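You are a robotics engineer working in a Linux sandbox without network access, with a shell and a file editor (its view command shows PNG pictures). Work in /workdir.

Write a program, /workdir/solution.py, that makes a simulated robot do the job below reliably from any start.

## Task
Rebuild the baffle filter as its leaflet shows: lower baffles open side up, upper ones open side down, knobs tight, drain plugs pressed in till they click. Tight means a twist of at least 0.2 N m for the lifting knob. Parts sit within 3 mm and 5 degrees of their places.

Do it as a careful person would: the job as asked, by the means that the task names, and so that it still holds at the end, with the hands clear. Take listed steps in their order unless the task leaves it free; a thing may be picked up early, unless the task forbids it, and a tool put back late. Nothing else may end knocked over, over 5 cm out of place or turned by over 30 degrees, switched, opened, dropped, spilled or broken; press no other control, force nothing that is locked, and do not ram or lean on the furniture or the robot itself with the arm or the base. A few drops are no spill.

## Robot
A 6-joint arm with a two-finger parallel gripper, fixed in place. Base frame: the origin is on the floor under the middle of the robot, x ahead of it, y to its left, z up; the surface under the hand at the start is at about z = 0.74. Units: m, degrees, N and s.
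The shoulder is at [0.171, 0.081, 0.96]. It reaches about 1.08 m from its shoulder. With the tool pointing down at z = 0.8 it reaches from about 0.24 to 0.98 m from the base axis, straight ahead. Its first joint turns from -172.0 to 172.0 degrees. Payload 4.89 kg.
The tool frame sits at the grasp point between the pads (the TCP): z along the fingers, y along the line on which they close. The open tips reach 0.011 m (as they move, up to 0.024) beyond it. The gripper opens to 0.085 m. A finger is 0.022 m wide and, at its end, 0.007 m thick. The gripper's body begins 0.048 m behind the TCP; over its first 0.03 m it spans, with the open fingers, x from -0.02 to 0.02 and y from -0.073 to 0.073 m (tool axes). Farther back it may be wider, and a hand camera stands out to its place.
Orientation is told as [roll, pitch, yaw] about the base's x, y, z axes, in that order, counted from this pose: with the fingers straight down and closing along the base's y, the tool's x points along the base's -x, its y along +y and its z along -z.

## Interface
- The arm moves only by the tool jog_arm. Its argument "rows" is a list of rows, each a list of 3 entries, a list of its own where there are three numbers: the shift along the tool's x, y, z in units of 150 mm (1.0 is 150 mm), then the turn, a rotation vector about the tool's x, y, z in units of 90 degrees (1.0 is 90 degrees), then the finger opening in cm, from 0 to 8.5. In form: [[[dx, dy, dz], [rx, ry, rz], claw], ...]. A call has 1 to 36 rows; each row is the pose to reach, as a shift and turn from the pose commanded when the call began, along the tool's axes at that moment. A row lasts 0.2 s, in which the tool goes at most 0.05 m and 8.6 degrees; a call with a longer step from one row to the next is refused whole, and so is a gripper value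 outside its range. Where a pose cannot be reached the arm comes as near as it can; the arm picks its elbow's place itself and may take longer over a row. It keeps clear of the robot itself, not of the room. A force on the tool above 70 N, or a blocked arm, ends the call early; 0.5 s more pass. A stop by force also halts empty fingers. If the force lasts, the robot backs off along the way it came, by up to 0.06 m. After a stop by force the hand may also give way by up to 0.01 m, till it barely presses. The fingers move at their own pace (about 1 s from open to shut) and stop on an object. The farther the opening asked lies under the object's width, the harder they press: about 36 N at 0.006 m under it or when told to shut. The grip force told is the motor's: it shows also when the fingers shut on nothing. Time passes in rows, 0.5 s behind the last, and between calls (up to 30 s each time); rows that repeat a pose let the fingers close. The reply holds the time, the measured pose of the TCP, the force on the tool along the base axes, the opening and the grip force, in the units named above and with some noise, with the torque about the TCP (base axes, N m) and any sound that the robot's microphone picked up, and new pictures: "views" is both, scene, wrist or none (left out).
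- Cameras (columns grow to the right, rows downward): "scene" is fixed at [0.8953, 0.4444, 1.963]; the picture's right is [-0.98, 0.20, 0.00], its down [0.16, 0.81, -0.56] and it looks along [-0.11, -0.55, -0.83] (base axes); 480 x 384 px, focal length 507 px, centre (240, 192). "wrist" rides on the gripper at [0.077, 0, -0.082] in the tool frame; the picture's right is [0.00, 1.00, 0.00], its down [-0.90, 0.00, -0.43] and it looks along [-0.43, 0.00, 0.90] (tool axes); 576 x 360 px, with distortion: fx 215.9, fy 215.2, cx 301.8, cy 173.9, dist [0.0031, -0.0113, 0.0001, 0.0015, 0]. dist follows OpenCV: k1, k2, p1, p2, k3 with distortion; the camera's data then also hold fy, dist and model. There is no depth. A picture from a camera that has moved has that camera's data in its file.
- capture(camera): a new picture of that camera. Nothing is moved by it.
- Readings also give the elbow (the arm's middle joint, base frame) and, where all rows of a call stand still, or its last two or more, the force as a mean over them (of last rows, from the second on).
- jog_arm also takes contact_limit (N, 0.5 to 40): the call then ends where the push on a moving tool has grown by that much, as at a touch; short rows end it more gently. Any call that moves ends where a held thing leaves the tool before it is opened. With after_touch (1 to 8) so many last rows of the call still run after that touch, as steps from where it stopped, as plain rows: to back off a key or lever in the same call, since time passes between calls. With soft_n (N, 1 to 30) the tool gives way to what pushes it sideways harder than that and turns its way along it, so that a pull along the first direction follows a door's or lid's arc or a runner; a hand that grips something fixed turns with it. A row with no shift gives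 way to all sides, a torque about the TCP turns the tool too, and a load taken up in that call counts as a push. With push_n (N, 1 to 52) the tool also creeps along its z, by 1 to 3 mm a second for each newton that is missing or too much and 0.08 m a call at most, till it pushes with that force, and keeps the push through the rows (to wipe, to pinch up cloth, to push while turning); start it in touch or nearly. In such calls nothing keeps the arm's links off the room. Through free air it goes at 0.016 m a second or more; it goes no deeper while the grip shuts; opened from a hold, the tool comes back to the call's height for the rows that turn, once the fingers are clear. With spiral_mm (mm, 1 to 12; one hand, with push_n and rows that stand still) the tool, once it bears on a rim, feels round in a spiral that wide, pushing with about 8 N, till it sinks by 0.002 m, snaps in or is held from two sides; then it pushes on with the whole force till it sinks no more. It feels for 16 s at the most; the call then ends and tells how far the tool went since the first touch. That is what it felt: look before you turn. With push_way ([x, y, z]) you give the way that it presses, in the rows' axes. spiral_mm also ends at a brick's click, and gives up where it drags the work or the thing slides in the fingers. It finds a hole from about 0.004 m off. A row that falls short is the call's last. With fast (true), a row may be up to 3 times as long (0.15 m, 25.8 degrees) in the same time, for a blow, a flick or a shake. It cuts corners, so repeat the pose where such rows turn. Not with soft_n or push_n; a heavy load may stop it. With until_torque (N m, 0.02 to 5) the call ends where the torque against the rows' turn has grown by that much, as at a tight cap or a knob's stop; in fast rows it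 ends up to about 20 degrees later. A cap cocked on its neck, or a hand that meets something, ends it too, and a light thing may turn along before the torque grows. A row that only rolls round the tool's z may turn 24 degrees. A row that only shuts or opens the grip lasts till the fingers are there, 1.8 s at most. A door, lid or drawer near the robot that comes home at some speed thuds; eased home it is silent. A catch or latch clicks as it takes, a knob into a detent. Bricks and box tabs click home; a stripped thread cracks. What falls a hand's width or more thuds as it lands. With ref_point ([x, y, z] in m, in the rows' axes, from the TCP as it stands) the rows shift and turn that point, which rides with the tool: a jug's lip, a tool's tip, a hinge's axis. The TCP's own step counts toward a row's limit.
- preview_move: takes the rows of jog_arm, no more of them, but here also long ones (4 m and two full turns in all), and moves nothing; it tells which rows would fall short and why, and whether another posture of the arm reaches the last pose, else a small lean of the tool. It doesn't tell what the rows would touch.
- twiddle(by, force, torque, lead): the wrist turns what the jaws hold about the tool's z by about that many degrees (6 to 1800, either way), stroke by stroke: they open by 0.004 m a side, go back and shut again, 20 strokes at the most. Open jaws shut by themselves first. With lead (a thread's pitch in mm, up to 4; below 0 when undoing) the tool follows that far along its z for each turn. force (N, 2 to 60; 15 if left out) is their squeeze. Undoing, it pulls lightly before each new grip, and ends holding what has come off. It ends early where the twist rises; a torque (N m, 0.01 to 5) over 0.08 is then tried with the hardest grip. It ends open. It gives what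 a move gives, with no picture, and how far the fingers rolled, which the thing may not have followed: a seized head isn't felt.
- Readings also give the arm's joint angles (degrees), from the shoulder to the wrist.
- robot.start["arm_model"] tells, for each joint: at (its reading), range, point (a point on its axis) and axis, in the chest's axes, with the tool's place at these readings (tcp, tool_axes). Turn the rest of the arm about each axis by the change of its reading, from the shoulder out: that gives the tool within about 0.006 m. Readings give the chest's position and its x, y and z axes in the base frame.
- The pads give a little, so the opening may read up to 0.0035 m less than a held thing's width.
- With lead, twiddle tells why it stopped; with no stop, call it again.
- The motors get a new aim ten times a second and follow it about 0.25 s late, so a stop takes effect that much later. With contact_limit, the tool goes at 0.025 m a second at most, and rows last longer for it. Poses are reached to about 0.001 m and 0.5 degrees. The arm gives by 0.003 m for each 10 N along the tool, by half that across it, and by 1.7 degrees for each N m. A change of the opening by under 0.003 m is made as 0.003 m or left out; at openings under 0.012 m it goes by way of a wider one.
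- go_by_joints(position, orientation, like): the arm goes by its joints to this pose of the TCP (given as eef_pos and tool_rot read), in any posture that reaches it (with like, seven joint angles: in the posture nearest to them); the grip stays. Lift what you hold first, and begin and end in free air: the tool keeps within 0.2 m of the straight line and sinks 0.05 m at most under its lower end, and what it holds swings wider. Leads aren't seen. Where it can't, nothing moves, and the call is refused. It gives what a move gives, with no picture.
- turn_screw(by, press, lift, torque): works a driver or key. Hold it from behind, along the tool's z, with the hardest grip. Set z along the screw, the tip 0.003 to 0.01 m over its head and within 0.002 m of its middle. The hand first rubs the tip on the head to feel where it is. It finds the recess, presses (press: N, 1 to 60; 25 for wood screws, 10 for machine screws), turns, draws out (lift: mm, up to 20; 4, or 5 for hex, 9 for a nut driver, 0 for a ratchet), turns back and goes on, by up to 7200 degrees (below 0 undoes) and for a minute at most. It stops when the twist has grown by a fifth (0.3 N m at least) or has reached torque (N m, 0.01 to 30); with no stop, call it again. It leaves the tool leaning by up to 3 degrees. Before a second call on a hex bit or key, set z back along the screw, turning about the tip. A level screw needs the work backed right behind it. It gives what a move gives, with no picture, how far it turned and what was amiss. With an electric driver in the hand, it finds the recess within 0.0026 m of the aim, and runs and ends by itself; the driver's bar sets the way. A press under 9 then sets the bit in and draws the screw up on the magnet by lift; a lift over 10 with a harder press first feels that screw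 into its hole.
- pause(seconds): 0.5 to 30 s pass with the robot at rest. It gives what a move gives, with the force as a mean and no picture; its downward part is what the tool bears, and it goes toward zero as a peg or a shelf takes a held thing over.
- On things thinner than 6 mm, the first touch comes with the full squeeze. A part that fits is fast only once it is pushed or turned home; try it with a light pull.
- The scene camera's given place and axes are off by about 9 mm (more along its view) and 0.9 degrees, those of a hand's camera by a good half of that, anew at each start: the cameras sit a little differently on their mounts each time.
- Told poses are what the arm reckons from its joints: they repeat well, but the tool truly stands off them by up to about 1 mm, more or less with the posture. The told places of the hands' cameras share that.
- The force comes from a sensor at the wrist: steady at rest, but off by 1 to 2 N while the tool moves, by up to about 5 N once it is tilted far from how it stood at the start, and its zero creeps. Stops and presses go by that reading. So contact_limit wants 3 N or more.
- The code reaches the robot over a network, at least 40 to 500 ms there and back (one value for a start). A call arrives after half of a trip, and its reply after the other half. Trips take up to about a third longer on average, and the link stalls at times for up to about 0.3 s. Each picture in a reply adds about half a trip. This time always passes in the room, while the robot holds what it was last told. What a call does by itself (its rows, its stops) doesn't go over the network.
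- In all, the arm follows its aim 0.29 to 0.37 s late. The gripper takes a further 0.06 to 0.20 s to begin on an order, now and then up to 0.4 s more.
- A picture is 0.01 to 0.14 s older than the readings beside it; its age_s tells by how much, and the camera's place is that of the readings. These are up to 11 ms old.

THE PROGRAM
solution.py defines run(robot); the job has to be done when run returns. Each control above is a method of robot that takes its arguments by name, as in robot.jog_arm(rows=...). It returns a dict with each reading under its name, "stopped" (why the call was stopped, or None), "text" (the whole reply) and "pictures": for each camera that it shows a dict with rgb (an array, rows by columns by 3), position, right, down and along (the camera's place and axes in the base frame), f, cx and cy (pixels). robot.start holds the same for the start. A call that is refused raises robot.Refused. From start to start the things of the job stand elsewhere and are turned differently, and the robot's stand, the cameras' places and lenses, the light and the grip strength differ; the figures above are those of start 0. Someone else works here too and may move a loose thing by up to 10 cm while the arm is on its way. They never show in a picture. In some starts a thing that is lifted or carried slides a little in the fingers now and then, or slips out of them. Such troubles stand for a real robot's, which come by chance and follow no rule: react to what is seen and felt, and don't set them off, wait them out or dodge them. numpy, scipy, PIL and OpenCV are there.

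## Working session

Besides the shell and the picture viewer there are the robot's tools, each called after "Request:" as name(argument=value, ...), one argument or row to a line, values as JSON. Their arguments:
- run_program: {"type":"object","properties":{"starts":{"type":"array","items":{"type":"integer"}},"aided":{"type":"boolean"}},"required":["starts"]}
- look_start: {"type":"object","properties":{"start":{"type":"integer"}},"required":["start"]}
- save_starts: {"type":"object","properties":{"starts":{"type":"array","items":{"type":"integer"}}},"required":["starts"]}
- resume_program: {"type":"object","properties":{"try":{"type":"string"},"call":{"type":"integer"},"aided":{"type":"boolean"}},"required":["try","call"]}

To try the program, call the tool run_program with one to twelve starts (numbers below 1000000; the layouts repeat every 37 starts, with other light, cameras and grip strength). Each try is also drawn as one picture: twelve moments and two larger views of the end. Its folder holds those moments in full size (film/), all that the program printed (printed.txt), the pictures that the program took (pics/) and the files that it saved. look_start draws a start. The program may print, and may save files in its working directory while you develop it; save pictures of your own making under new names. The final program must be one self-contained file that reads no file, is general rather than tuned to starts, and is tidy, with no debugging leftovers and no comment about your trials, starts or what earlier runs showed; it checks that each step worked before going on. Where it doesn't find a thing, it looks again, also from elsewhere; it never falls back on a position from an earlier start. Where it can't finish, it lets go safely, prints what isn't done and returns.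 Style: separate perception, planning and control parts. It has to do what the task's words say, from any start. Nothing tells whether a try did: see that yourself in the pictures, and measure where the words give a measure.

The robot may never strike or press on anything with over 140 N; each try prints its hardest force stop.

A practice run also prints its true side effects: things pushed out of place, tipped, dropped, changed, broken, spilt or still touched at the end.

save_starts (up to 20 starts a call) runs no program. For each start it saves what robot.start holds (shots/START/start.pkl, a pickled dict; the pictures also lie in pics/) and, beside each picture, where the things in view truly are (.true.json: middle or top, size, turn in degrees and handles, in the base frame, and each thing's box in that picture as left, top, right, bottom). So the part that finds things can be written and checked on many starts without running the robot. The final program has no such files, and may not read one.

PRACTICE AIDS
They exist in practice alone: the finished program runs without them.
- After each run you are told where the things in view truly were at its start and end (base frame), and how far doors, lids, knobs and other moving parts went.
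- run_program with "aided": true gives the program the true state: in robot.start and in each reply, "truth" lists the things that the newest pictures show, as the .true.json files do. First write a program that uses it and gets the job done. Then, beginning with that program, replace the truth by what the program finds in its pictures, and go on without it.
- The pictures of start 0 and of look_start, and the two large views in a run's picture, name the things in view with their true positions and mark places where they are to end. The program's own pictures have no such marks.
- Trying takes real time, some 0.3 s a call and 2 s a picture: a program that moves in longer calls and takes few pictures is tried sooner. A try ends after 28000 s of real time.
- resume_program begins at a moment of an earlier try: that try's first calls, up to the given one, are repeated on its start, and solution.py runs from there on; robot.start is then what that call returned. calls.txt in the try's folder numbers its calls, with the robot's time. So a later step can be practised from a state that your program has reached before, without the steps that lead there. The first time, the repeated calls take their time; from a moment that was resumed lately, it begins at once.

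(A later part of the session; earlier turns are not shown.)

```bash
cd /workdir && cat src/t_job.py
```

```text
# =====================================================================================
# Job
# =====================================================================================

class Setback(Exception):
    """A step did not work and may be tried again."""


class Blocked(Setback):
    """A part does not go into its seat."""


class NoWay(Setback):
    """The arm cannot get from where it is to where it should go."""


class Stuck(Exception):
    """The job cannot go on."""


# Stretches of the bench (x range, y range) that the hand's camera takes in at one look.
USUAL_PLACES = [((-0.22, 0.27), (0.18, 0.48)), ((0.03, 0.2), (-0.18, 0.18)),
                ((-0.25, 0.25), (-0.42, -0.15)), ((-0.3, 0.33), (-0.6, -0.38))]
OTHER_PLACES = [((0.1, 0.35), (-0.55, -0.22)), ((-0.42, -0.15), (-0.58, -0.2)), ((-0.42, -0.15), (-0.2, 0.2)),
                ((-0.42, -0.15), (0.2, 0.58)), ((-0.2, 0.15), (0.4, 0.6)), ((0.1, 0.35), (0.22, 0.58)),
                ((-0.2, 0.08), (-0.24, 0.24))]


class Scout:
    """Takes the hand about the bench and keeps the stock up to date from what its camera sees."""

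    def __init__(self, robot):
        self.robot, self.arm = robot, Arm(robot)
        self.camera, self.kinematics = WristCamera(robot.start), Kinematics(robot.start)
        self.stock = None
        self.eyes = defaultdict(list)

    def space(self, margin=1):
        return Space(self.kinematics, self.stock.terrain(), margin)

    def view(self):
        return self.camera.view(self.arm.reading)

    def travel(self, goal, opening=None, load=(), space=None, picture=False):
        width = self.arm.width if opening is None else max(opening, self.arm.width)
        legs = (space or self.space()).route(self.arm.aim, goal, width, load)
        if legs is None:
            self.arm.lift(0.03)
            inward = unit((self.stock.frame.position - self.arm.aim[:3, 3]) * (1, 1, 0)) if self.stock else UP
            self.arm.feel([shift(*inward * 0.04) @ self.arm.aim], 10)
            raise NoWay("there is no free way")
        self.arm.travel(legs, opening, picture)

    def go(self, goal, opening=None, load=(), space=None):
        """Travel to a pose and give the view from there."""
        self.travel(goal, opening, load, space, picture=True)
        return self.view()

    def look_at(self, points, space=None, **wishes):
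        """A view of the points, or None if the camera cannot get to see them."""
        space = space or self.space()
        goal = space.viewpoint(points, self.camera.lens, self.arm.aim, **wishes)
        return None if goal is None else self.go(goal, FULLY_OPEN, space=space)

    def look_over(self, place):
        """A view of a stretch of the bench, each time from another side."""
        view = self.look_at(carry(self.stock.bench, level_grid(*place)), tried=self.eyes[place])
        if view is not None:
            self.eyes[place].append(view.eye)
        return view

    def find_bench(self):
        picture = self.robot.start["pictures"]["scene"]
        for _ in range(3):
            bench = find_bench([View(picture, told_camera(picture))], shift(0.55, 0, TABLE_HEIGHT + MAT_THICKNESS),
                               (0.7, 1.1), range(0, 180, 3))
            if bench is not None:
                return bench
            self.arm.travel([np.stack([self.arm.aim, raised(self.arm.aim, 0.05) @ shift(x=0.08)])])
            picture = self.robot.capture(camera="scene")["pictures"]["scene"]
        raise Stuck("the mat is not in sight")

    def find_frame(self, bench):
        """Look at the frame from several sides, which also shows how the camera sits. Gives its pose and the views."""
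        space, views, sightings = Space(self.kinematics, Terrain(bench, [])), [], []
        over_frame = bench @ shift(x=-0.065)
        for count, side in enumerate((None, 90, 0, -90, -45, 45, 0, 90, 0, -90)):
            outline = carry(over_frame, level_grid((-0.11, 0.11), (-0.17, 0.17)))
            view = self.view() if side is None else self.look_at(outline, space, yaws=[heading(bench) + side])
            sighting = None if view is None else find_frame(view, bench)
            if sighting is not None:
                views, sightings = [*views[-3:], view], [*sightings[-3:], sighting]
                over_frame = sighting @ spin("z", 90)
            if len(views) >= 3 and count % 3 == 0:
                frame = self.camera.calibrate(views, sightings)
                if frame is not None:
                    return frame, views
        raise Stuck("the frame is not found")

    def survey(self):
        bench = self.find_bench()
        frame, frame_views = self.find_frame(bench)
        self.stock = Stock(bench, frame)
        views = [view for view in map(self.look_over, USUAL_PLACES[::-1]) if view is not None]
        closer = find_bench(frame_views + views, bench, (0.3, 0.56), np.arange(-4, 4.1, 0.5))
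        self.stock.bench = bench if closer is None else closer
        for view in sorted(views, key=lambda view: abs(carry(inverse(bench), view.eye)[1])):
            self.stock.update(view)

    def search(self, seat, near):
        """Look about, nearest places first, till a part for the seat turns up that was not known."""
        known = self.stock.suited(seat)
        for part in self.stock.loose:
            if part.kind is seat.kind:
                part.views = ()
        x, y, _ = carry(inverse(self.stock.bench), near)
        around = ((x - 0.13, min(x + 0.13, BACK_WALL)), (max(y - 0.13, RIGHT_WALL), y + 0.13))
        places = sorted(USUAL_PLACES + OTHER_PLACES, key=lambda place: np.linalg.norm(np.mean(place, 1) - (x, y)))
        for place in [around, *places]:
            view = self.look_over(place)
            if view is not None:
                self.stock.update(view)
            if any(part not in known for part in self.stock.suited(seat)):
                return

    def inspect(self, seat, near, tried=()):
        """Look whether a part lies in the seat, or astray near a point. Gives the camera's place."""
        stock, (x, y, _) = self.stock, carry(inverse(self.stock.bench), near)
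        view = self.look_at(carry(stock.bench, level_grid((x - 0.11, x + 0.11), (y - 0.11, y + 0.11))), tried=tried)
        if view is None:
            return near
        if not stock.track_frame(view) and in_sight(view, stock.frame) > 0.25:
            self.refind_frame()
        if stock.track_frame(view) and stock.shows_filled([view], seat):
            stock.filled.append(seat)
        else:
            count = stock.count(seat.kind)
            stock.update(view)
            if stock.count(seat.kind) <= count:
                stock.find_stray(seat.kind, view, near)
        return view.eye

    def retrieve(self, seat, near):
        """Find a part that was lost near a point: there from several sides, then on the frame, then anywhere."""
        count, eyes = self.stock.count(seat.kind), []
        for place in (near, near, self.stock.frame.position, near):
            eyes.append(self.inspect(seat, place, eyes))
            if self.stock.count(seat.kind) > count:
                return
        self.search(seat, near)

    def refind_frame(self, held=(), load=()):
        """Rise above the mat and look for the frame, which may have been moved."""
        space = self.space()
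        for x, y in ((-0.15, 0), (-0.15, 0.1), (-0.15, -0.1), (-0.03, 0)):
            above = space.upright_at(carry(self.stock.bench, (x, y, 0.24)), self.arm.aim)
            self.arm.lift(max(above[2, 3] - self.arm.aim[2, 3], 0))
            view = self.go(above, load=load)
            if self.stock.refind_frame(view, [Thing(part.shape, view.hand.pose @ part.pose) for part in held]):
                return


class Fitter:
    """Picks parts up and brings them to their seats."""

    TRIES = 10

    def __init__(self, scout):
        self.scout, self.arm, self.stock = scout, scout.arm, scout.stock
        self.failures, self.last_seen = [], {}
        self.counted = 0    # how many parts of the kind in work were known before the move
        self.held = self.grasp = None    # the part in the jaws, posed in the tool's axes, and how it was taken

    @property
    def load(self):
        return [carry(self.held.pose, self.held.shape.points[::5])]

    def plan(self, parts, seat):
        return next_move(self.scout.kinematics, self.stock, self.arm.aim, self.failures, parts, seat)

    def choose(self, seat):
        """The next move for a seat, with a stray part first; if no known part allows one, look for more."""
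        strays = [part for part in self.stock.loose if part is self.stock.stray and part.kind is seat.kind]
        move = self.plan(strays, seat) or self.plan(self.stock.suited(seat), seat)
        if move is None:
            self.scout.search(seat, self.last_seen.get(seat.kind, self.stock.frame.position))
            move = self.plan(self.stock.suited(seat), seat)
        if move is None:
            raise Setback(f"no {seat.kind.name} is found that the hand can take")
        self.counted = min(self.stock.count(seat.kind), seat.kind.count)
        return move

    def approach(self, move, seat):
        """Come up to the part and measure it from near by. Gives the move as it then has to be."""
        part = move.part
        for _ in range(4):
            self.last_seen[part.kind], self.grasp = part.position, move.grasp
            self.stock.update(self.scout.go(move.grasp.tool @ shift(z=-LOOK_BACK), move.grasp.opening), part)
            if part in self.stock.loose and not well_measured(part):
                view = self.scout.look_at(carry(part.pose, part.shape.points[::20]), tried=[part.views[0].eye])
                if view is not None:
                    self.stock.update(view, part)
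            if part not in self.stock.loose or part not in (*self.stock.suited(seat), self.stock.stray):
                raise Setback(f"the {part.kind.name} is not as it was seen")
            move = self.plan([part], seat)
            if move is None:
                raise Setback(f"the {part.kind.name} cannot be taken")
            behind = move.grasp.tool @ shift(z=-LOOK_BACK)
            if distance(behind, self.arm.aim) < 0.03 and turn_between(behind, self.arm.aim) < 20:
                return move
        self.scout.go(behind, move.grasp.opening)
        return move

    def pick(self, move):
        arm, grasp = self.arm, move.grasp
        behind = grasp.tool @ shift(z=-LOOK_BACK)
        if grasp.opening != arm.opening or distance(behind, arm.aim) > 4 * MM:
            arm.follow(arm.line([behind], 0.02, grasp.opening))
        if arm.feel([grasp.tool @ shift(z=-LOOK_BACK / 2), grasp.tool], 5):
            if distance(arm.tool, grasp.tool) > 3 * MM:
                self.failures.append(grasp.tool)
                arm.follow(arm.line([behind], 0.02))
                raise Setback(f"the fingers met something beside the {move.part.kind.name}")
            arm.lift(0.5 * MM)
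        short = (inverse(arm.tool) @ grasp.tool)[:3, 3] * (1, 0, 1)
        arm.grip(0)
        if not self.grips(grasp):
            self.failures.append(grasp.tool)
            arm.grip(min(release_opening(arm.width), grasp.opening))
            arm.follow(arm.line([behind], 0.02))
            raise Setback(f"the jaws missed the {move.part.kind.name}")
        self.stock.loose.remove(move.part)
        self.held, self.grasp = replace(move.part, pose=shift(*short) @ grasp.held), grasp
        if move.part is self.stock.stray and not self.lift_out():
            raise Setback(f"the {move.part.kind.name} is stuck where it lies")

    def grips(self, grasp):
        fitting = max(grasp.width - 3.8 * MM, EMPTY) < self.arm.width < grasp.width + 2.5 * MM
        return fitting and self.arm.reading["grip_force"] > 5

    def bring(self, goal):
        """Carry the part to a tool pose and see how it sits in the jaws there. Gives the view, or None if it isn't seen."""
        view = self.scout.go(goal, load=self.load)
        pose, support = measure_held(view, self.held.kind, self.held.pose)
        if not self.grips(self.grasp) or support < 0.33:
            return None
        self.held.pose = pose
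        return view

    def lift_out(self):
        """Lift the part a little with a light pull. Tells whether it came; if it is held fast the hand goes back."""
        start = self.arm.aim
        fast = self.arm.feel([raised(start, 15 * MM)], 8) and self.grips(self.grasp)
        if fast:
            self.arm.feel([start], 12)
        return not fast

    def let_go(self):
        """Open the jaws and draw back. Gives the part where it was left and the view of it."""
        part, self.held = replace(self.held, pose=self.arm.tool @ self.held.pose, views=()), None
        self.last_seen[part.kind] = part.position
        return part, self.draw_back(release_opening(max(self.grasp.width, self.arm.width)))

    def draw_back(self, opening):
        """Open the jaws, wider if something stays caught between them, and back away. Gives the view from there."""
        arm = self.arm
        for opening in opening + np.array([0, 6, 12]) * MM:
            arm.grip(opening)
            if arm.reading["grip_force"] < 1.5:
                break
            arm.feel([raised(arm.aim, 3 * MM)], 8)
        away = [arm.aim @ shift(z=-12 * MM), arm.aim @ shift(z=-LOOK_BACK)]
        if arm.follow(arm.line(away[:1], 6 * MM) + [(pose, opening) for pose in paced(np.stack(away), 0.03, 6)], True):
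            arm.hold_still()
        arm.true_up()
        return self.scout.view()

    def set_down(self, move):
        """Put the part on a free spot and measure it there."""
        kind, place = self.held.kind, move.tool @ move.grasp.held
        self.bring(raised(move.tool, 25 * MM))
        goal = tool_for(place[None], self.held.pose, kind, move.tool)
        goal = goal if self.scout.kinematics.posture(goal, slack=1).reachable else move.tool
        self.arm.feel([raised(goal, 12 * MM), raised(goal, -4 * MM)], 4)
        part, view = self.let_go()
        self.stock.loose.append(part)
        self.stock.update(view, part)

    def line_up(self, seat, tool):
        """Hold the part over its seat and measure both. Gives the tool pose that brings it to rest there."""
        for _ in range(3):
            view = self.bring(raised(tool, seat.hover))
            if view is None:
                raise Setback(f"the {seat.kind.name} is not in the jaws as it was")
            found = self.stock.track_frame(view, [Thing(self.held.shape, view.hand.pose @ self.held.pose)])
            if not found:
                self.scout.refind_frame([self.held], self.load)
            tool = tool_for(raised(self.stock.frame.pose @ seat.poses, seat.rest), self.held.pose, seat.kind, tool)
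            released = tool if seat.kind.round else raised(tool, seat.drop + 3.5 * MM)
            if not self.scout.space(margin=0).fits(released[None], [self.grasp.width])[0]:
                raise Setback(f"the {seat.kind.name} cannot be seated as it is held")
            if found:
                return tool
        raise Setback("the frame cannot be measured")

    def lower(self, seat, tool, force):
        """Lower the part till it rests or the fingers have no more room. Tells whether it is in its seat by then."""
        arm, lowest = self.arm, -2.5 * MM
        if seat.drop:
            lowest = min(lowest + self.scout.space().shortfall(raised(tool, lowest)[None], self.grasp.width)[0], seat.drop)
        self.last_seen[seat.kind] = carry(tool, self.held.position)
        touched = arm.feel([raised(tool, seat.hover - 8 * MM), raised(tool, lowest)], force)
        if not self.grips(self.grasp):
            raise Setback(f"the {seat.kind.name} has left the jaws")
        if seat.kind.round:
            on_rim = arm.tool[2, 3] - tool[2, 3] > seat.play
            arm.press(9, **({"spiral_mm": 5} if on_rim else {}))
        is_in = arm.tool[2, 3] - tool[2, 3] < max(lowest + 2.5 * MM, seat.play)
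        if is_in and touched and not seat.kind.round:
            arm.lift(0.6 * MM)
        return is_in

    def insert(self, seat, tool):
        """Lower the part into its seat; after a miss, more firmly and a little to either side."""
        for force, aside in ((5, 0), (9, 0), (9, 0.6 * MM), (9, -0.6 * MM)):
            tool = self.line_up(seat, tool)
            beside = shift(*self.stock.frame.pose[:3, :2].sum(1) * aside) @ tool
            if self.lower(seat, beside, force) or not self.lift_out():
                return
        raise Blocked(f"the {seat.kind.name} does not go in")

    def confirm(self, shows, view, seat):
        """Whether a test of the seat holds, if not in this view then together with one from elsewhere."""
        if shows([view], seat):
            return True
        outline = carry(self.stock.frame.pose @ seat.poses[0], seat.kind.shape.points[::20])
        other = self.scout.look_at(outline, tried=[view.eye])
        return other is not None and self.stock.track_frame(other) and shows([other, view], seat)

    def place(self, move):
        """Put the part in the jaws into its seat and see that it stays there."""
        seat = move.seat
        self.insert(seat, move.tool)
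        part, view = self.let_go()
        self.stock.track_frame(view, [part])
        if not self.confirm(self.stock.shows_filled, view, seat):
            raise Setback(f"the {seat.kind.name} is not seen in its seat")
        self.stock.filled.append(seat)

    def come_over(self, seat, height, opening, roll):
        """Travel to just above the pose, fingers down, that has the fingertips this high over the seat. Gives that pose."""
        middle = carry(self.stock.frame.pose @ seat.poses[0], (0, 0, height + tip_depth(opening)))
        tools = make_pose(middle) @ spin("z", range(0, 360, 5)) @ FINGERS_DOWN
        postures = self.scout.kinematics.posture(tools)
        tool = tools[np.argmin(np.abs(postures.roll - roll) + 1000 * ~postures.reachable)]
        self.scout.travel(raised(tool, 25 * MM), opening)
        return tool

    def screw_on(self, seat):
        """Run the knob that stands on its stud down, stroke by stroke, and tighten it. Tells whether it got tight."""
        arm, width = self.arm, KNOB.shape.size[0]
        loose, tight = release_opening(width), False
        if not arm.feel([self.come_over(seat, seat.rest - BITE[KNOB], loose, -165)], 5):
            for _ in range(14):
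                stopped = arm.wind(165, width - 4.4 * MM, advance=THREAD_PITCH, until_torque=0.15)
                tight = bool(stopped) and arm.width > width - 3 * MM and self.tighten(loose)
                if tight:
                    break
                arm.wind(-165, loose)
        view = self.draw_back(loose)
        self.stock.track_frame(view)
        return tight and self.confirm(self.stock.shows_seated, view, seat)

    def tighten(self, loose):
        """Turn the knob on in small steps with a fresh, hard grip. Tells whether its twist rose to tight."""
        arm, twists = self.arm, [0]
        arm.grip(loose)
        if arm.roll > 60:
            arm.wind(60, loose)
        free = np.mean([arm.twist(0) for _ in range(2)])
        arm.grip(0)
        while arm.roll < 165 and np.mean(twists[-2:]) < TIGHT and (len(twists) < 8 or np.mean(twists[-4:]) > 0.06):
            twists.append(arm.twist(3) - free)
        return np.mean(twists[-2:]) >= TIGHT

    def press_home(self, seat):
        """Press the plug that stands in its socket with shut fingers. Tells whether it clicked down into its place."""
        arm = self.arm
        tool = self.come_over(seat, PLUG_TOP, 0, arm.roll)
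        for force in (48, 52, 52):
            if not arm.feel([raised(tool, -4 * MM)], 4):
                break
            clicked = "heard" in arm.press(force)
            height = arm.tool[2, 3] - tool[2, 3]
            arm.lift(10 * MM)
            if abs(height) < (3 * MM if clicked else 1.5 * MM):
                return True
        return False

    def make_fast(self, seat):
        """Tighten a knob or press a plug home."""
        if seat.kind.round and not (self.screw_on(seat) if seat.kind is KNOB else self.press_home(seat)):
            self.stock.filled.pop()
            raise Setback(f"the {seat.kind.name} does not get fast")

    def free_hand(self):
        """Rise, and put down whatever is still in the jaws."""
        arm = self.arm
        if self.held is not None and not self.lift_out():
            self.let_go()
        arm.lift(0.02)
        if self.held is not None and arm.grip(0) < EMPTY:
            stop, back = carry(arm.tool, self.held.position), self.last_seen[self.held.kind]
            self.last_seen[self.held.kind] = stop + (back - stop) * min(0.08 / np.linalg.norm(back - stop), 1)
            self.held = None
        if self.held is not None:
            grasp = self.grasp._replace(tool=arm.aim, held=self.held.pose)
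            move = Planner(self.scout.kinematics, self.stock, arm.aim).put_away(self.held, grasp)
            if move is None:
                raise Stuck(f"there is no room to put the {self.held.kind.name} down")
            self.set_down(move)

    def regroup(self, seat, setback):
        """After a setback: empty the hand, and find out where a part that is missed has got to."""
        if isinstance(setback, NoWay) and self.grasp is not None:
            self.failures.append(self.grasp.tool)
        self.free_hand()
        if self.stock.count(seat.kind) < self.counted:
            self.scout.retrieve(seat, self.last_seen[seat.kind])
        elif isinstance(setback, Blocked):
            self.scout.inspect(seat, (self.stock.frame.pose @ seat.poses[0])[:3, 3])
        self.counted = 0

    def fill(self, seat):
        """Go on, through setbacks, till a part sits fast in this seat."""
        setback = None
        for _ in range(self.TRIES):
            try:
                if setback is not None:
                    self.regroup(seat, setback)
                setback = None
                if not self.stock.holds(seat):
                    move = self.approach(self.choose(seat), seat)
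                    self.pick(move)
                    self.set_down(move) if move.seat is None else self.place(move)
                if self.stock.holds(seat):
                    self.counted = min(self.stock.count(seat.kind), seat.kind.count)
                    return self.make_fast(seat)
            except (Setback, Interrupted) as error:
                setback = error
                print(f"{seat.name}: {setback}")
        raise Stuck(setback or "it took too many moves")


def run(robot):
    scout, fitter, to_do = Scout(robot), None, list(SEATS)
    try:
        scout.survey()
        fitter = Fitter(scout)
        while to_do:
            fitter.fill(to_do[0])
            to_do.pop(0)
    except (Stuck, Setback, Interrupted, robot.Refused) as trouble:
        print(f"Stopped: {trouble}.")
        if fitter is not None:
            with suppress(Stuck, Setback, Interrupted, robot.Refused):
                fitter.free_hand()
    scout.arm.lift(0.08)
    print(f"Not done: {', '.join(seat.name for seat in to_do)}." if to_do else "The filter is rebuilt.")
```

```bash
cd /workdir && cat src/a_geometry.py src/m_control.py
```

```text
"""Rebuilds the baffle filter: lower baffles, upper baffles, keeper bars, knobs, plugs.

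The file has five parts:
  Geometry    rigid poses and the shapes of the parts, the bench and the hand
  Perception  finding the bench, the frame and the parts by fitting their edges to pictures
  Planning    reach, clearance, grasps, places to set a part down and ways between them
  Control     the calls to the robot
  Job         the steps of the leaflet, each checked before the next

Lengths are in metres and angles in degrees; shapes are drawn in millimetres.
A pose is a 4 x 4 matrix in the base frame unless its name says otherwise.
"""
from collections import Counter, defaultdict, namedtuple
from contextlib import suppress
from copy import copy
from dataclasses import dataclass, replace
from functools import cached_property, lru_cache, partial
from itertools import product

import cv2
import numpy as np
from scipy.optimize import linprog
from scipy.spatial import ConvexHull
from scipy.spatial.transform import Rotation

# =====================================================================================
# Geometry
# =====================================================================================

MM = 0.001
UP = np.array([0.0, 0.0, 1.0])
FINGERS_DOWN = np.diag([-1.0, 1.0, -1.0, 1.0])


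def make_pose(position=(0, 0, 0), axes=np.eye(3)):
    """A pose, or a stack of poses, from positions and axes."""
    position, axes = np.asarray(position, float), np.asarray(axes, float)
    pose = np.zeros(np.broadcast_shapes(position.shape[:-1], axes.shape[:-2]) + (4, 4))
    pose[..., :3, :3], pose[..., :3, 3], pose[..., 3, 3] = axes, position, 1
    return pose


def shift(x=0.0, y=0.0, z=0.0):
    return make_pose(np.stack(np.broadcast_arrays(x, y, z), -1))


def spin(axis, degrees):
    vector = np.multiply.outer(degrees, np.eye(3)["xyz".index(axis)])
    return make_pose(axes=Rotation.from_rotvec(vector, degrees=True).as_matrix())


def inverse(pose):
    return np.linalg.inv(pose)


def carry(pose, points):
    """Points given in a pose's own axes, told in the axes that the pose is given in."""
    return np.asarray(points) @ pose[:3, :3].T + pose[:3, 3]


def unit(vectors):
    return vectors / np.maximum(np.linalg.norm(vectors, axis=-1, keepdims=True), 1e-12)


def dot(a, b):
    return (a * b).sum(-1)


def angle_between(a, b):
    return np.degrees(np.arccos(np.clip(dot(unit(a), unit(b)), -1, 1)))


def distance(a, b):
    return np.linalg.norm(a[..., :3, 3] - b[..., :3, 3], axis=-1)


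def turn_between(a, b):
    cosine = (np.einsum("...ij,...ij", a[..., :3, :3], b[..., :3, :3]) - 1) / 2
    return np.degrees(np.arccos(np.clip(cosine, -1, 1)))


def heading(pose):
    """The direction of a pose's x axis about the vertical."""
    return np.degrees(np.arctan2(pose[1, 0], pose[0, 0]))


def tool_pose(reading):
    axes = Rotation.from_euler("xyz", reading["tool_rot"], degrees=True).as_matrix()
    return make_pose(reading["eef_pos"], axes) @ FINGERS_DOWN


def nudged(pose, step):
    """The pose shifted by step[:3] and turned about its origin by step[3:] (radians)."""
    return make_pose(pose[:3, 3] + step[:3], Rotation.from_rotvec(step[3:]).as_matrix() @ pose[:3, :3])


def raised(pose, height):
    return shift(z=height) @ pose


def step_between(start, goal):
    """The step that nudges one pose into another."""
    turn = Rotation.from_matrix(goal[:3, :3] @ start[:3, :3].T).as_rotvec()
    return np.r_[goal[:3, 3] - start[:3, 3], turn]


def aligning(a, b):
    """The least rotation that brings direction a onto direction b."""
    return Rotation.from_rotvec(unit(np.cross(a, b)) * angle_between(a, b), degrees=True).as_matrix()


def level_grid(xs, ys):
    """Points that span a level rectangle."""
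    return np.array([(x, y, 0) for x in np.linspace(*xs, 11) for y in np.linspace(*ys, 11)])


def box(x0, x1, y0, y1, z0, z1):
    return np.array(list(product((x0, x1), (y0, y1), (z0, z1))), float)


def turned(profile, x=0.0, y=0.0, sides=20):
    """Corners of a body turned about an upright axis, from its (radius, height) profile."""
    angles = np.arange(sides) * 2 * np.pi / sides
    return np.array([(x + r * np.cos(a), y + r * np.sin(a), z) for r, z in profile for a in angles])


def with_twins(solids):
    """The solids and their copies, half a turn about z."""
    return [np.array(solid, float) * sign for solid in solids for sign in ((1, 1, 1), (-1, -1, 1))]


class Shape:
    """A union of convex solids, with sample points along the edges that a camera can see.

    Holes are drawn as solids too; they show their rim and hide nothing.
    """

    def __init__(self, solids, holes=(), spacing=1.5):
        pieces = [self._sample(np.asarray(corners) * MM, spacing * MM) for corners in (*solids, *holes)]
        bodies = pieces[:len(solids)]
        self.corners = [np.asarray(corners) * MM for corners in solids]
        self.outlines = [np.vstack([corners, edges[:, 0]]) for corners, (_, edges) in zip(self.corners, bodies)]
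        self.planes = np.vstack([planes for planes, _ in bodies]).astype(np.float32)
        self.first_planes = np.cumsum([0] + [len(planes) for planes, _ in bodies[:-1]])
        edges = [edges[~self._flush(edges)] for _, edges in bodies]
        for _, rim in pieces[len(solids):]:
            edges.append(rim[(np.abs(rim[:, 2:, 2]) > 0.99).any(1)])
        self.points, self.tangents, self.normals_a, self.normals_b = np.vstack(edges).transpose(1, 0, 2)
        self.creased = dot(self.normals_a, self.normals_b) < 0.85
        self.size = np.ptp(np.vstack(self.corners), axis=0)

    @staticmethod
    def _sample(corners, spacing):
        """The faces of a convex solid, and (point, tangent, normal, normal) along its edges."""
        hull = ConvexHull(corners)
        face = (hull.equations[:, :3] @ hull.equations[:, :3].T > 0.9995).argmax(1)
        samples = []
        for i, neighbours in enumerate(hull.neighbors):
            for opposite, j in enumerate(neighbours):
                if j > i and face[i] != face[j]:
                    a, b = corners[np.delete(hull.simplices[i], opposite)]
                    count = max(1, round((np.linalg.norm(b - a) / spacing) ** 0.7))
                    rest = (unit(b - a), hull.equations[i, :3], hull.equations[j, :3])
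                    samples += [(a + (b - a) * (k + 0.5) / count, *rest) for k in range(count)]
        return hull.equations[np.unique(face)], np.array(samples)

    def _flush(self, edges):
        """Which edge samples lie where two solids run smoothly into each other."""
        points, _, a, b = edges.transpose(1, 0, 2)
        flush = np.zeros(len(points), bool)
        for normal, other in ((a, b), (b, a)):
            outward = unit(other - normal * dot(normal, other)[:, None]) * 0.2 * MM
            above = points + normal * 0.05 * MM
            flush |= self.contains(above - outward) & ~self.contains(above + outward)
        return flush

    def apart(self, a, b):
        """How far the shape's points lie from themselves in two poses, at the most."""
        return np.linalg.norm(carry(a, self.points) - carry(b, self.points), axis=1).max()

    def contains(self, points):
        heights = points @ self.planes[:, :3].T + self.planes[:, 3]
        return (np.maximum.reduceat(heights, self.first_planes, axis=1) < 0).any(1)

    def hides(self, points, eye):
        """Which points this shape hides from the eye; both are in the shape's own axes."""
        normals, offsets = self.planes[:, :3].T, self.planes[:, 3] + 0.03 * MM
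        near = (points + unit(eye - points) * 0.3 * MM).astype(np.float32) @ normals + offsets
        fall = near - (eye.astype(np.float32) @ normals + offsets)
        crossing = near / np.where(np.abs(fall) < 1e-9, 1e-9, fall)
        enters = np.maximum.reduceat(np.where(fall > -1e-9, crossing, 0), self.first_planes, axis=1)
        leaves = np.minimum.reduceat(np.where(fall > -1e-9, 1, crossing), self.first_planes, axis=1)
        return (np.maximum(enters, 0) < np.minimum(leaves, 1)).any(1)

    def visible(self, eye):
        """Indices of the edge samples that show as outlines or creases from the eye."""
        a, b = (dot(eye - self.points, normals) > 0 for normals in (self.normals_a, self.normals_b))
        index = np.flatnonzero((a != b) | (self.creased & a))
        return index[~self.hides(self.points[index], eye)]


def frame_shape():
    """The frame: x along it, y across it, z up from its underside."""
    solids = [
        [(x, y, z) for x in (-164, 164) for y, z in ((86, 0), (102, 0), (102, 28), (88, 28), (86, 24))],
        box(-130.6, 130.6, 66, 86, 0, 6),
        [(x, y, z) for y in (-86, 86) for x, z in ((130.6, 0), (135, 0), (135, 22), (132.6, 22), (130.6, 16.5))],
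        box(160.6, 164, -86, 86, 0, 22),
        box(135, 160.6, -86, 86, 0, 3),
        turned([(9.15, 3), (9.15, 22)], x=147.4),
        turned([(2.95, 28), (2.95, 50)], y=94, sides=10),
    ]
    for x in (-110, 110):
        solids.append(turned([(2.9, 28), (2.9, 40), (1.9, 42)], x, 94, sides=10))
    for x in range(-92, 93, 46):
        post, tab = ((7.15, 6), (7.15, 20), (5.15, 26)), ((2.7, 26), (1.3, 32))
        for start, profile in ((72, post), (79, tab)):
            solids.append([(x + side * w, y, z) for side in (-1, 1) for y in (start, 86) for w, z in profile])
    return Shape(with_twins(solids), with_twins([turned([(5.45, 19), (5.45, 22)], x=147.4)]), spacing=2.5)


FRAME = frame_shape()

# The bench: x toward the leaflet, y to the left, z up from the middle of the mat's top.
MAT_SIZE = np.array([359, 878]) * MM
MAT_THICKNESS = 10 * MM
TABLE_HEIGHT = 0.74
TABLE_FRONT, BACK_WALL, RIGHT_WALL, TABLE_LEFT = -0.44, 0.374, -0.62, 0.60
TABLE_MIDDLE = np.array([TABLE_FRONT + BACK_WALL, RIGHT_WALL + TABLE_LEFT]) / 2
TABLE_SIZE = np.array([BACK_WALL - TABLE_FRONT, TABLE_LEFT - RIGHT_WALL])
MAT = Shape([box(-179.5, 179.5, -439, 439, -10, 0)])
HOLDERS = Shape([turned([(2.5, 0), (2.5, 9)], 148.5, y, sides=8) for y in (-226, -276)]
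                + [turned([(7.5, 0), (7.5, 12)], 148.5, y, sides=12) for y in (-336, -386)])
LEAFLET_FOOT, LEAFLET_SIDE, LEAFLET_SLOPE = 0.192, 0.213, 1.83
LEAFLET = Shape([[(x, y, z) for y in (-215, 215) for x, z in ((192, -10), (335, 260), (374, 260), (374, -10))]], spacing=9)

Kind = namedtuple("Kind", "name count colour round shape")

# Each part has its origin where it is held, and z up as it finally sits; a baffle opens toward z.
BAFFLE = Kind("baffle", 11, "pale", False, Shape(
    with_twins([box(-85, 85, 13.7, 15, -7, 7), box(-85, 85, 3.25, 13.7, -7, -5.7)])
    + [box(-77, 77, -3.25, 3.25, -7, -5.7)]))
BAR = Kind("keeper bar", 2, "dull", False, Shape(
    [box(-128, 128, -14.8, 14.8, -5.4, 5.4)],
    [turned([(3.65, 2), (3.65, 5.4)], x, 7.7, sides=16) for x in (-110, 0, 110)]))
KNOB = Kind("knob", 2, "dark", True, Shape(
    [turned([(11, -8.5), (13.7, -6), (13.7, 6), (11, 9)]), turned([(6.3, -18), (6.3, -8.5)])],
    [turned([(3.4, -18), (3.4, -15)], sides=16)]))
PLUG = Kind("drain plug", 2, "red", True, Shape(
    [turned([(7.9, -6.1), (7.9, 6.1)]), turned([(2.9, -15.2), (4.2, -13), (4.2, -6.1)])]))


@dataclass(eq=False)
class Thing:
    """Something with a shape at a pose. A loose part also keeps the views that it was measured in."""
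    shape: Shape
    pose: np.ndarray
    kind: Kind = None
    views: tuple = ()

    @property
    def position(self):
        return self.pose[:3, 3]

    def hides(self, points, eye):
        into = inverse(self.pose)
        return self.shape.hides(carry(into, points), carry(into, eye))


FULLY_OPEN = 85 * MM


def tip_depth(opening):
    """How far the fingertips stand out beyond the TCP at this opening."""
    return np.sqrt(0.0575 ** 2 - (opening / 2 - 0.0057) ** 2) - 0.033


def finger_solids(opening):
    """Pads and linkages of both fingers in the tool's axes (mm)."""
    face, tip = opening / 2 / MM, tip_depth(opening) / MM
    swing = np.arcsin(0.037 / 0.0575) - np.arcsin((opening / 2 - 0.0057) / 0.0575)
    knuckle = np.array([30.6 + 31.5 * np.cos(swing), -87.3 + 31.5 * np.sin(swing)])

    def slab(half_width, outline):
        return [(x, y, z) for x in (-half_width, half_width) for y, z in outline]

    return with_twins([
        box(-11, 11, face, face + 7.5, tip - 37.5, tip),
        slab(11, [(face + 7.5, tip - 16), (face + 13, tip - 22), (face + 15, tip - 40), (face, tip - 40)]),
        slab(14, [(face + 2, tip - 39), (face + 28, tip - 45), (knuckle[0] + 8, knuckle[1] + 3),
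                  (knuckle[0] + 6, knuckle[1] - 8), (25, -90)]),
        slab(19.5, [(face + 1, tip - 43), (face + 12, tip - 39), (20, -80), (7, -76)]),
    ])


PALM = [turned([(34, -62), (41, -92), (41, -185)], sides=16)]
KNUCKLES = [box(-20, 20, -22, 22, -90, -48)]
HAND_CAMERA = [box(56, 108, -24, 24, -118, -68), box(35, 70, -10, 10, -128, -95)]
HAND_BLOCK = [box(-66, -35, -20, 20, -132, -84)]


@lru_cache(maxsize=None)
def hand_shape(opening_mm):
    return Shape(finger_solids(opening_mm * MM) + PALM, spacing=6)


# =====================================================================================
# Control
# =====================================================================================

class Interrupted(Exception):
    """A move ended before its goal."""


def paced(poses, stride, turn, eased=False):
    """One pose a row along a chain of poses, at a mean stride and turn for each row."""
    efforts = np.maximum(distance(poses[:-1], poses[1:]) / stride, turn_between(poses[:-1], poses[1:]) / turn)
    marks = np.r_[0, np.cumsum(efforts + 1e-9)]
    if marks[-1] < 0.004:
        return []
    count = int(np.ceil(marks[-1]))
    shares = np.arange(1, count + 1) / count
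    if eased:
        shares = shares * shares * (3 - 2 * shares)
    rows = []
    for place in np.interp(shares * marks[-1], marks, np.arange(len(poses))):
        i = min(int(place), len(poses) - 2)
        rows.append(nudged(poses[i], step_between(poses[i], poses[i + 1]) * (place - i)))
    return rows


class Arm:
    """Sends poses to the robot and keeps track of the pose last commanded."""

    def __init__(self, robot):
        self.robot, self.reading = robot, robot.start
        self.aim, self.opening = self.tool, min(robot.start["gripper_width"], FULLY_OPEN)

    @property
    def tool(self):
        return tool_pose(self.reading)

    @property
    def width(self):
        return self.reading["gripper_width"]

    @property
    def roll(self):
        return self.reading["joint angles"][-1]

    def jog(self, rows, **options):
        """One call; rows are (shift, rotation vector, opening) from the commanded pose, in the tool's axes."""
        table = [[[float(x) / 0.15 for x in move], [float(x) / 90 for x in turn], float(opening) * 100]
                 for move, turn, opening in rows]
        self.reading = self.robot.jog_arm(rows=table, **options)
        move, turn, self.opening = rows[-1]
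        self.aim = self.aim @ make_pose(move, Rotation.from_rotvec(turn, degrees=True).as_matrix())
        if not self.reading["stopped"] and "out of reach" in self.reading["text"]:
            self.reading = {**self.reading, "stopped": "the arm fell short"}
        if self.reading["stopped"]:
            self.aim = self.tool
        return self.reading

    def follow(self, steps, picture=False, **options):
        """Go through (pose, opening) steps, a row each. Tells why it stopped early, or None."""
        steps = list(steps) + [steps[-1]] * (2 if picture else 0)
        while steps:
            rows, into_tool = [], inverse(self.aim)
            while steps and len(rows) < 36 and (not rows or turn_between(self.aim, steps[0][0]) < 150):
                pose, opening = steps.pop(0)
                local = into_tool @ pose
                rows.append((local[:3, 3], Rotation.from_matrix(local[:3, :3]).as_rotvec(degrees=True), opening))
            views = {"views": "wrist"} if picture and not steps else {}
            if self.jog(rows, **options, **views)["stopped"]:
                return self.reading["stopped"]
        return None

    def travel(self, legs, opening=None, picture=False):
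        """Go along legs through free air; the fingers change to the opening on the way."""
        opening = self.opening if opening is None else opening
        poses = [pose for leg in legs for pose in paced(leg, 0.05, 14, eased=True)] or [legs[-1][-1]]
        stop = self.follow([(pose, opening) for pose in poses], picture, fast=True)
        if stop:
            raise Interrupted(stop)
        self.true_up()

    def true_up(self):
        """In free air, draw the reckoned aim toward the measured pose; all the way if it is turned noticeably."""
        turn = 1 if turn_between(self.aim, self.tool) > 0.7 else 0.3
        self.aim = nudged(self.aim, step_between(self.aim, self.tool) * (0.8, 0.8, 0.8, turn, turn, turn))

    def line(self, poses, stride, opening=None):
        """Steps along straight lines from the commanded pose through the given ones."""
        opening = self.opening if opening is None else opening
        legs = [paced(np.stack(pair), stride, 6) for pair in zip([self.aim, *poses], poses)]
        return [(pose, opening) for leg in legs for pose in leg] or [(poses[-1], opening)]

    def feel(self, poses, force):
        """Creep through the poses till something pushes back; tells whether it did."""
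        return self.follow(self.line(poses, 5 * MM), contact_limit=force) is not None

    def lift(self, height):
        self.follow(self.line([raised(self.aim, height)], 0.02))

    def grip(self, opening):
        self.follow([(self.aim, opening)])
        return self.width

    def hold_still(self):
        """Stand still for a picture."""
        if self.follow([(self.aim, self.opening)], picture=True):
            self.follow([(self.aim, self.opening)], picture=True)

    def wind(self, to_roll, opening, advance=0.0, **options):
        """Roll the tool about its z till the last joint reads this angle. Tells why it stopped early, or None."""
        angle = to_roll - self.roll
        shares = np.linspace(0, 1, int(abs(angle) / 23.5) + 2)
        rows = [((0, 0, advance * angle / 360 * share), (0, 0, angle * share), opening) for share in shares]
        return self.jog(rows if opening != self.opening else rows[1:], **options)["stopped"]

    def twist(self, degrees):
        """Turn the tool a little about its z; gives the torque that resists the turn."""
        self.jog([((0, 0, 0), (0, 0, degrees), self.opening)])
        return -self.tool[:3, 2] @ self.reading["torque"]

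    def press(self, force, **options):
        """Press straight down with this force and ease off again. Gives the reply to the press."""
        still, down = [((0, 0, 0), (0, 0, 0), self.opening)], [float(x) for x in -self.tool[2, :3]]
        pressed = self.jog(still * 14, push_n=force, push_way=down, **options)
        if not pressed["stopped"]:
            self.jog(still * 6, push_n=1, push_way=down)
        self.aim = self.tool
        return pressed
```

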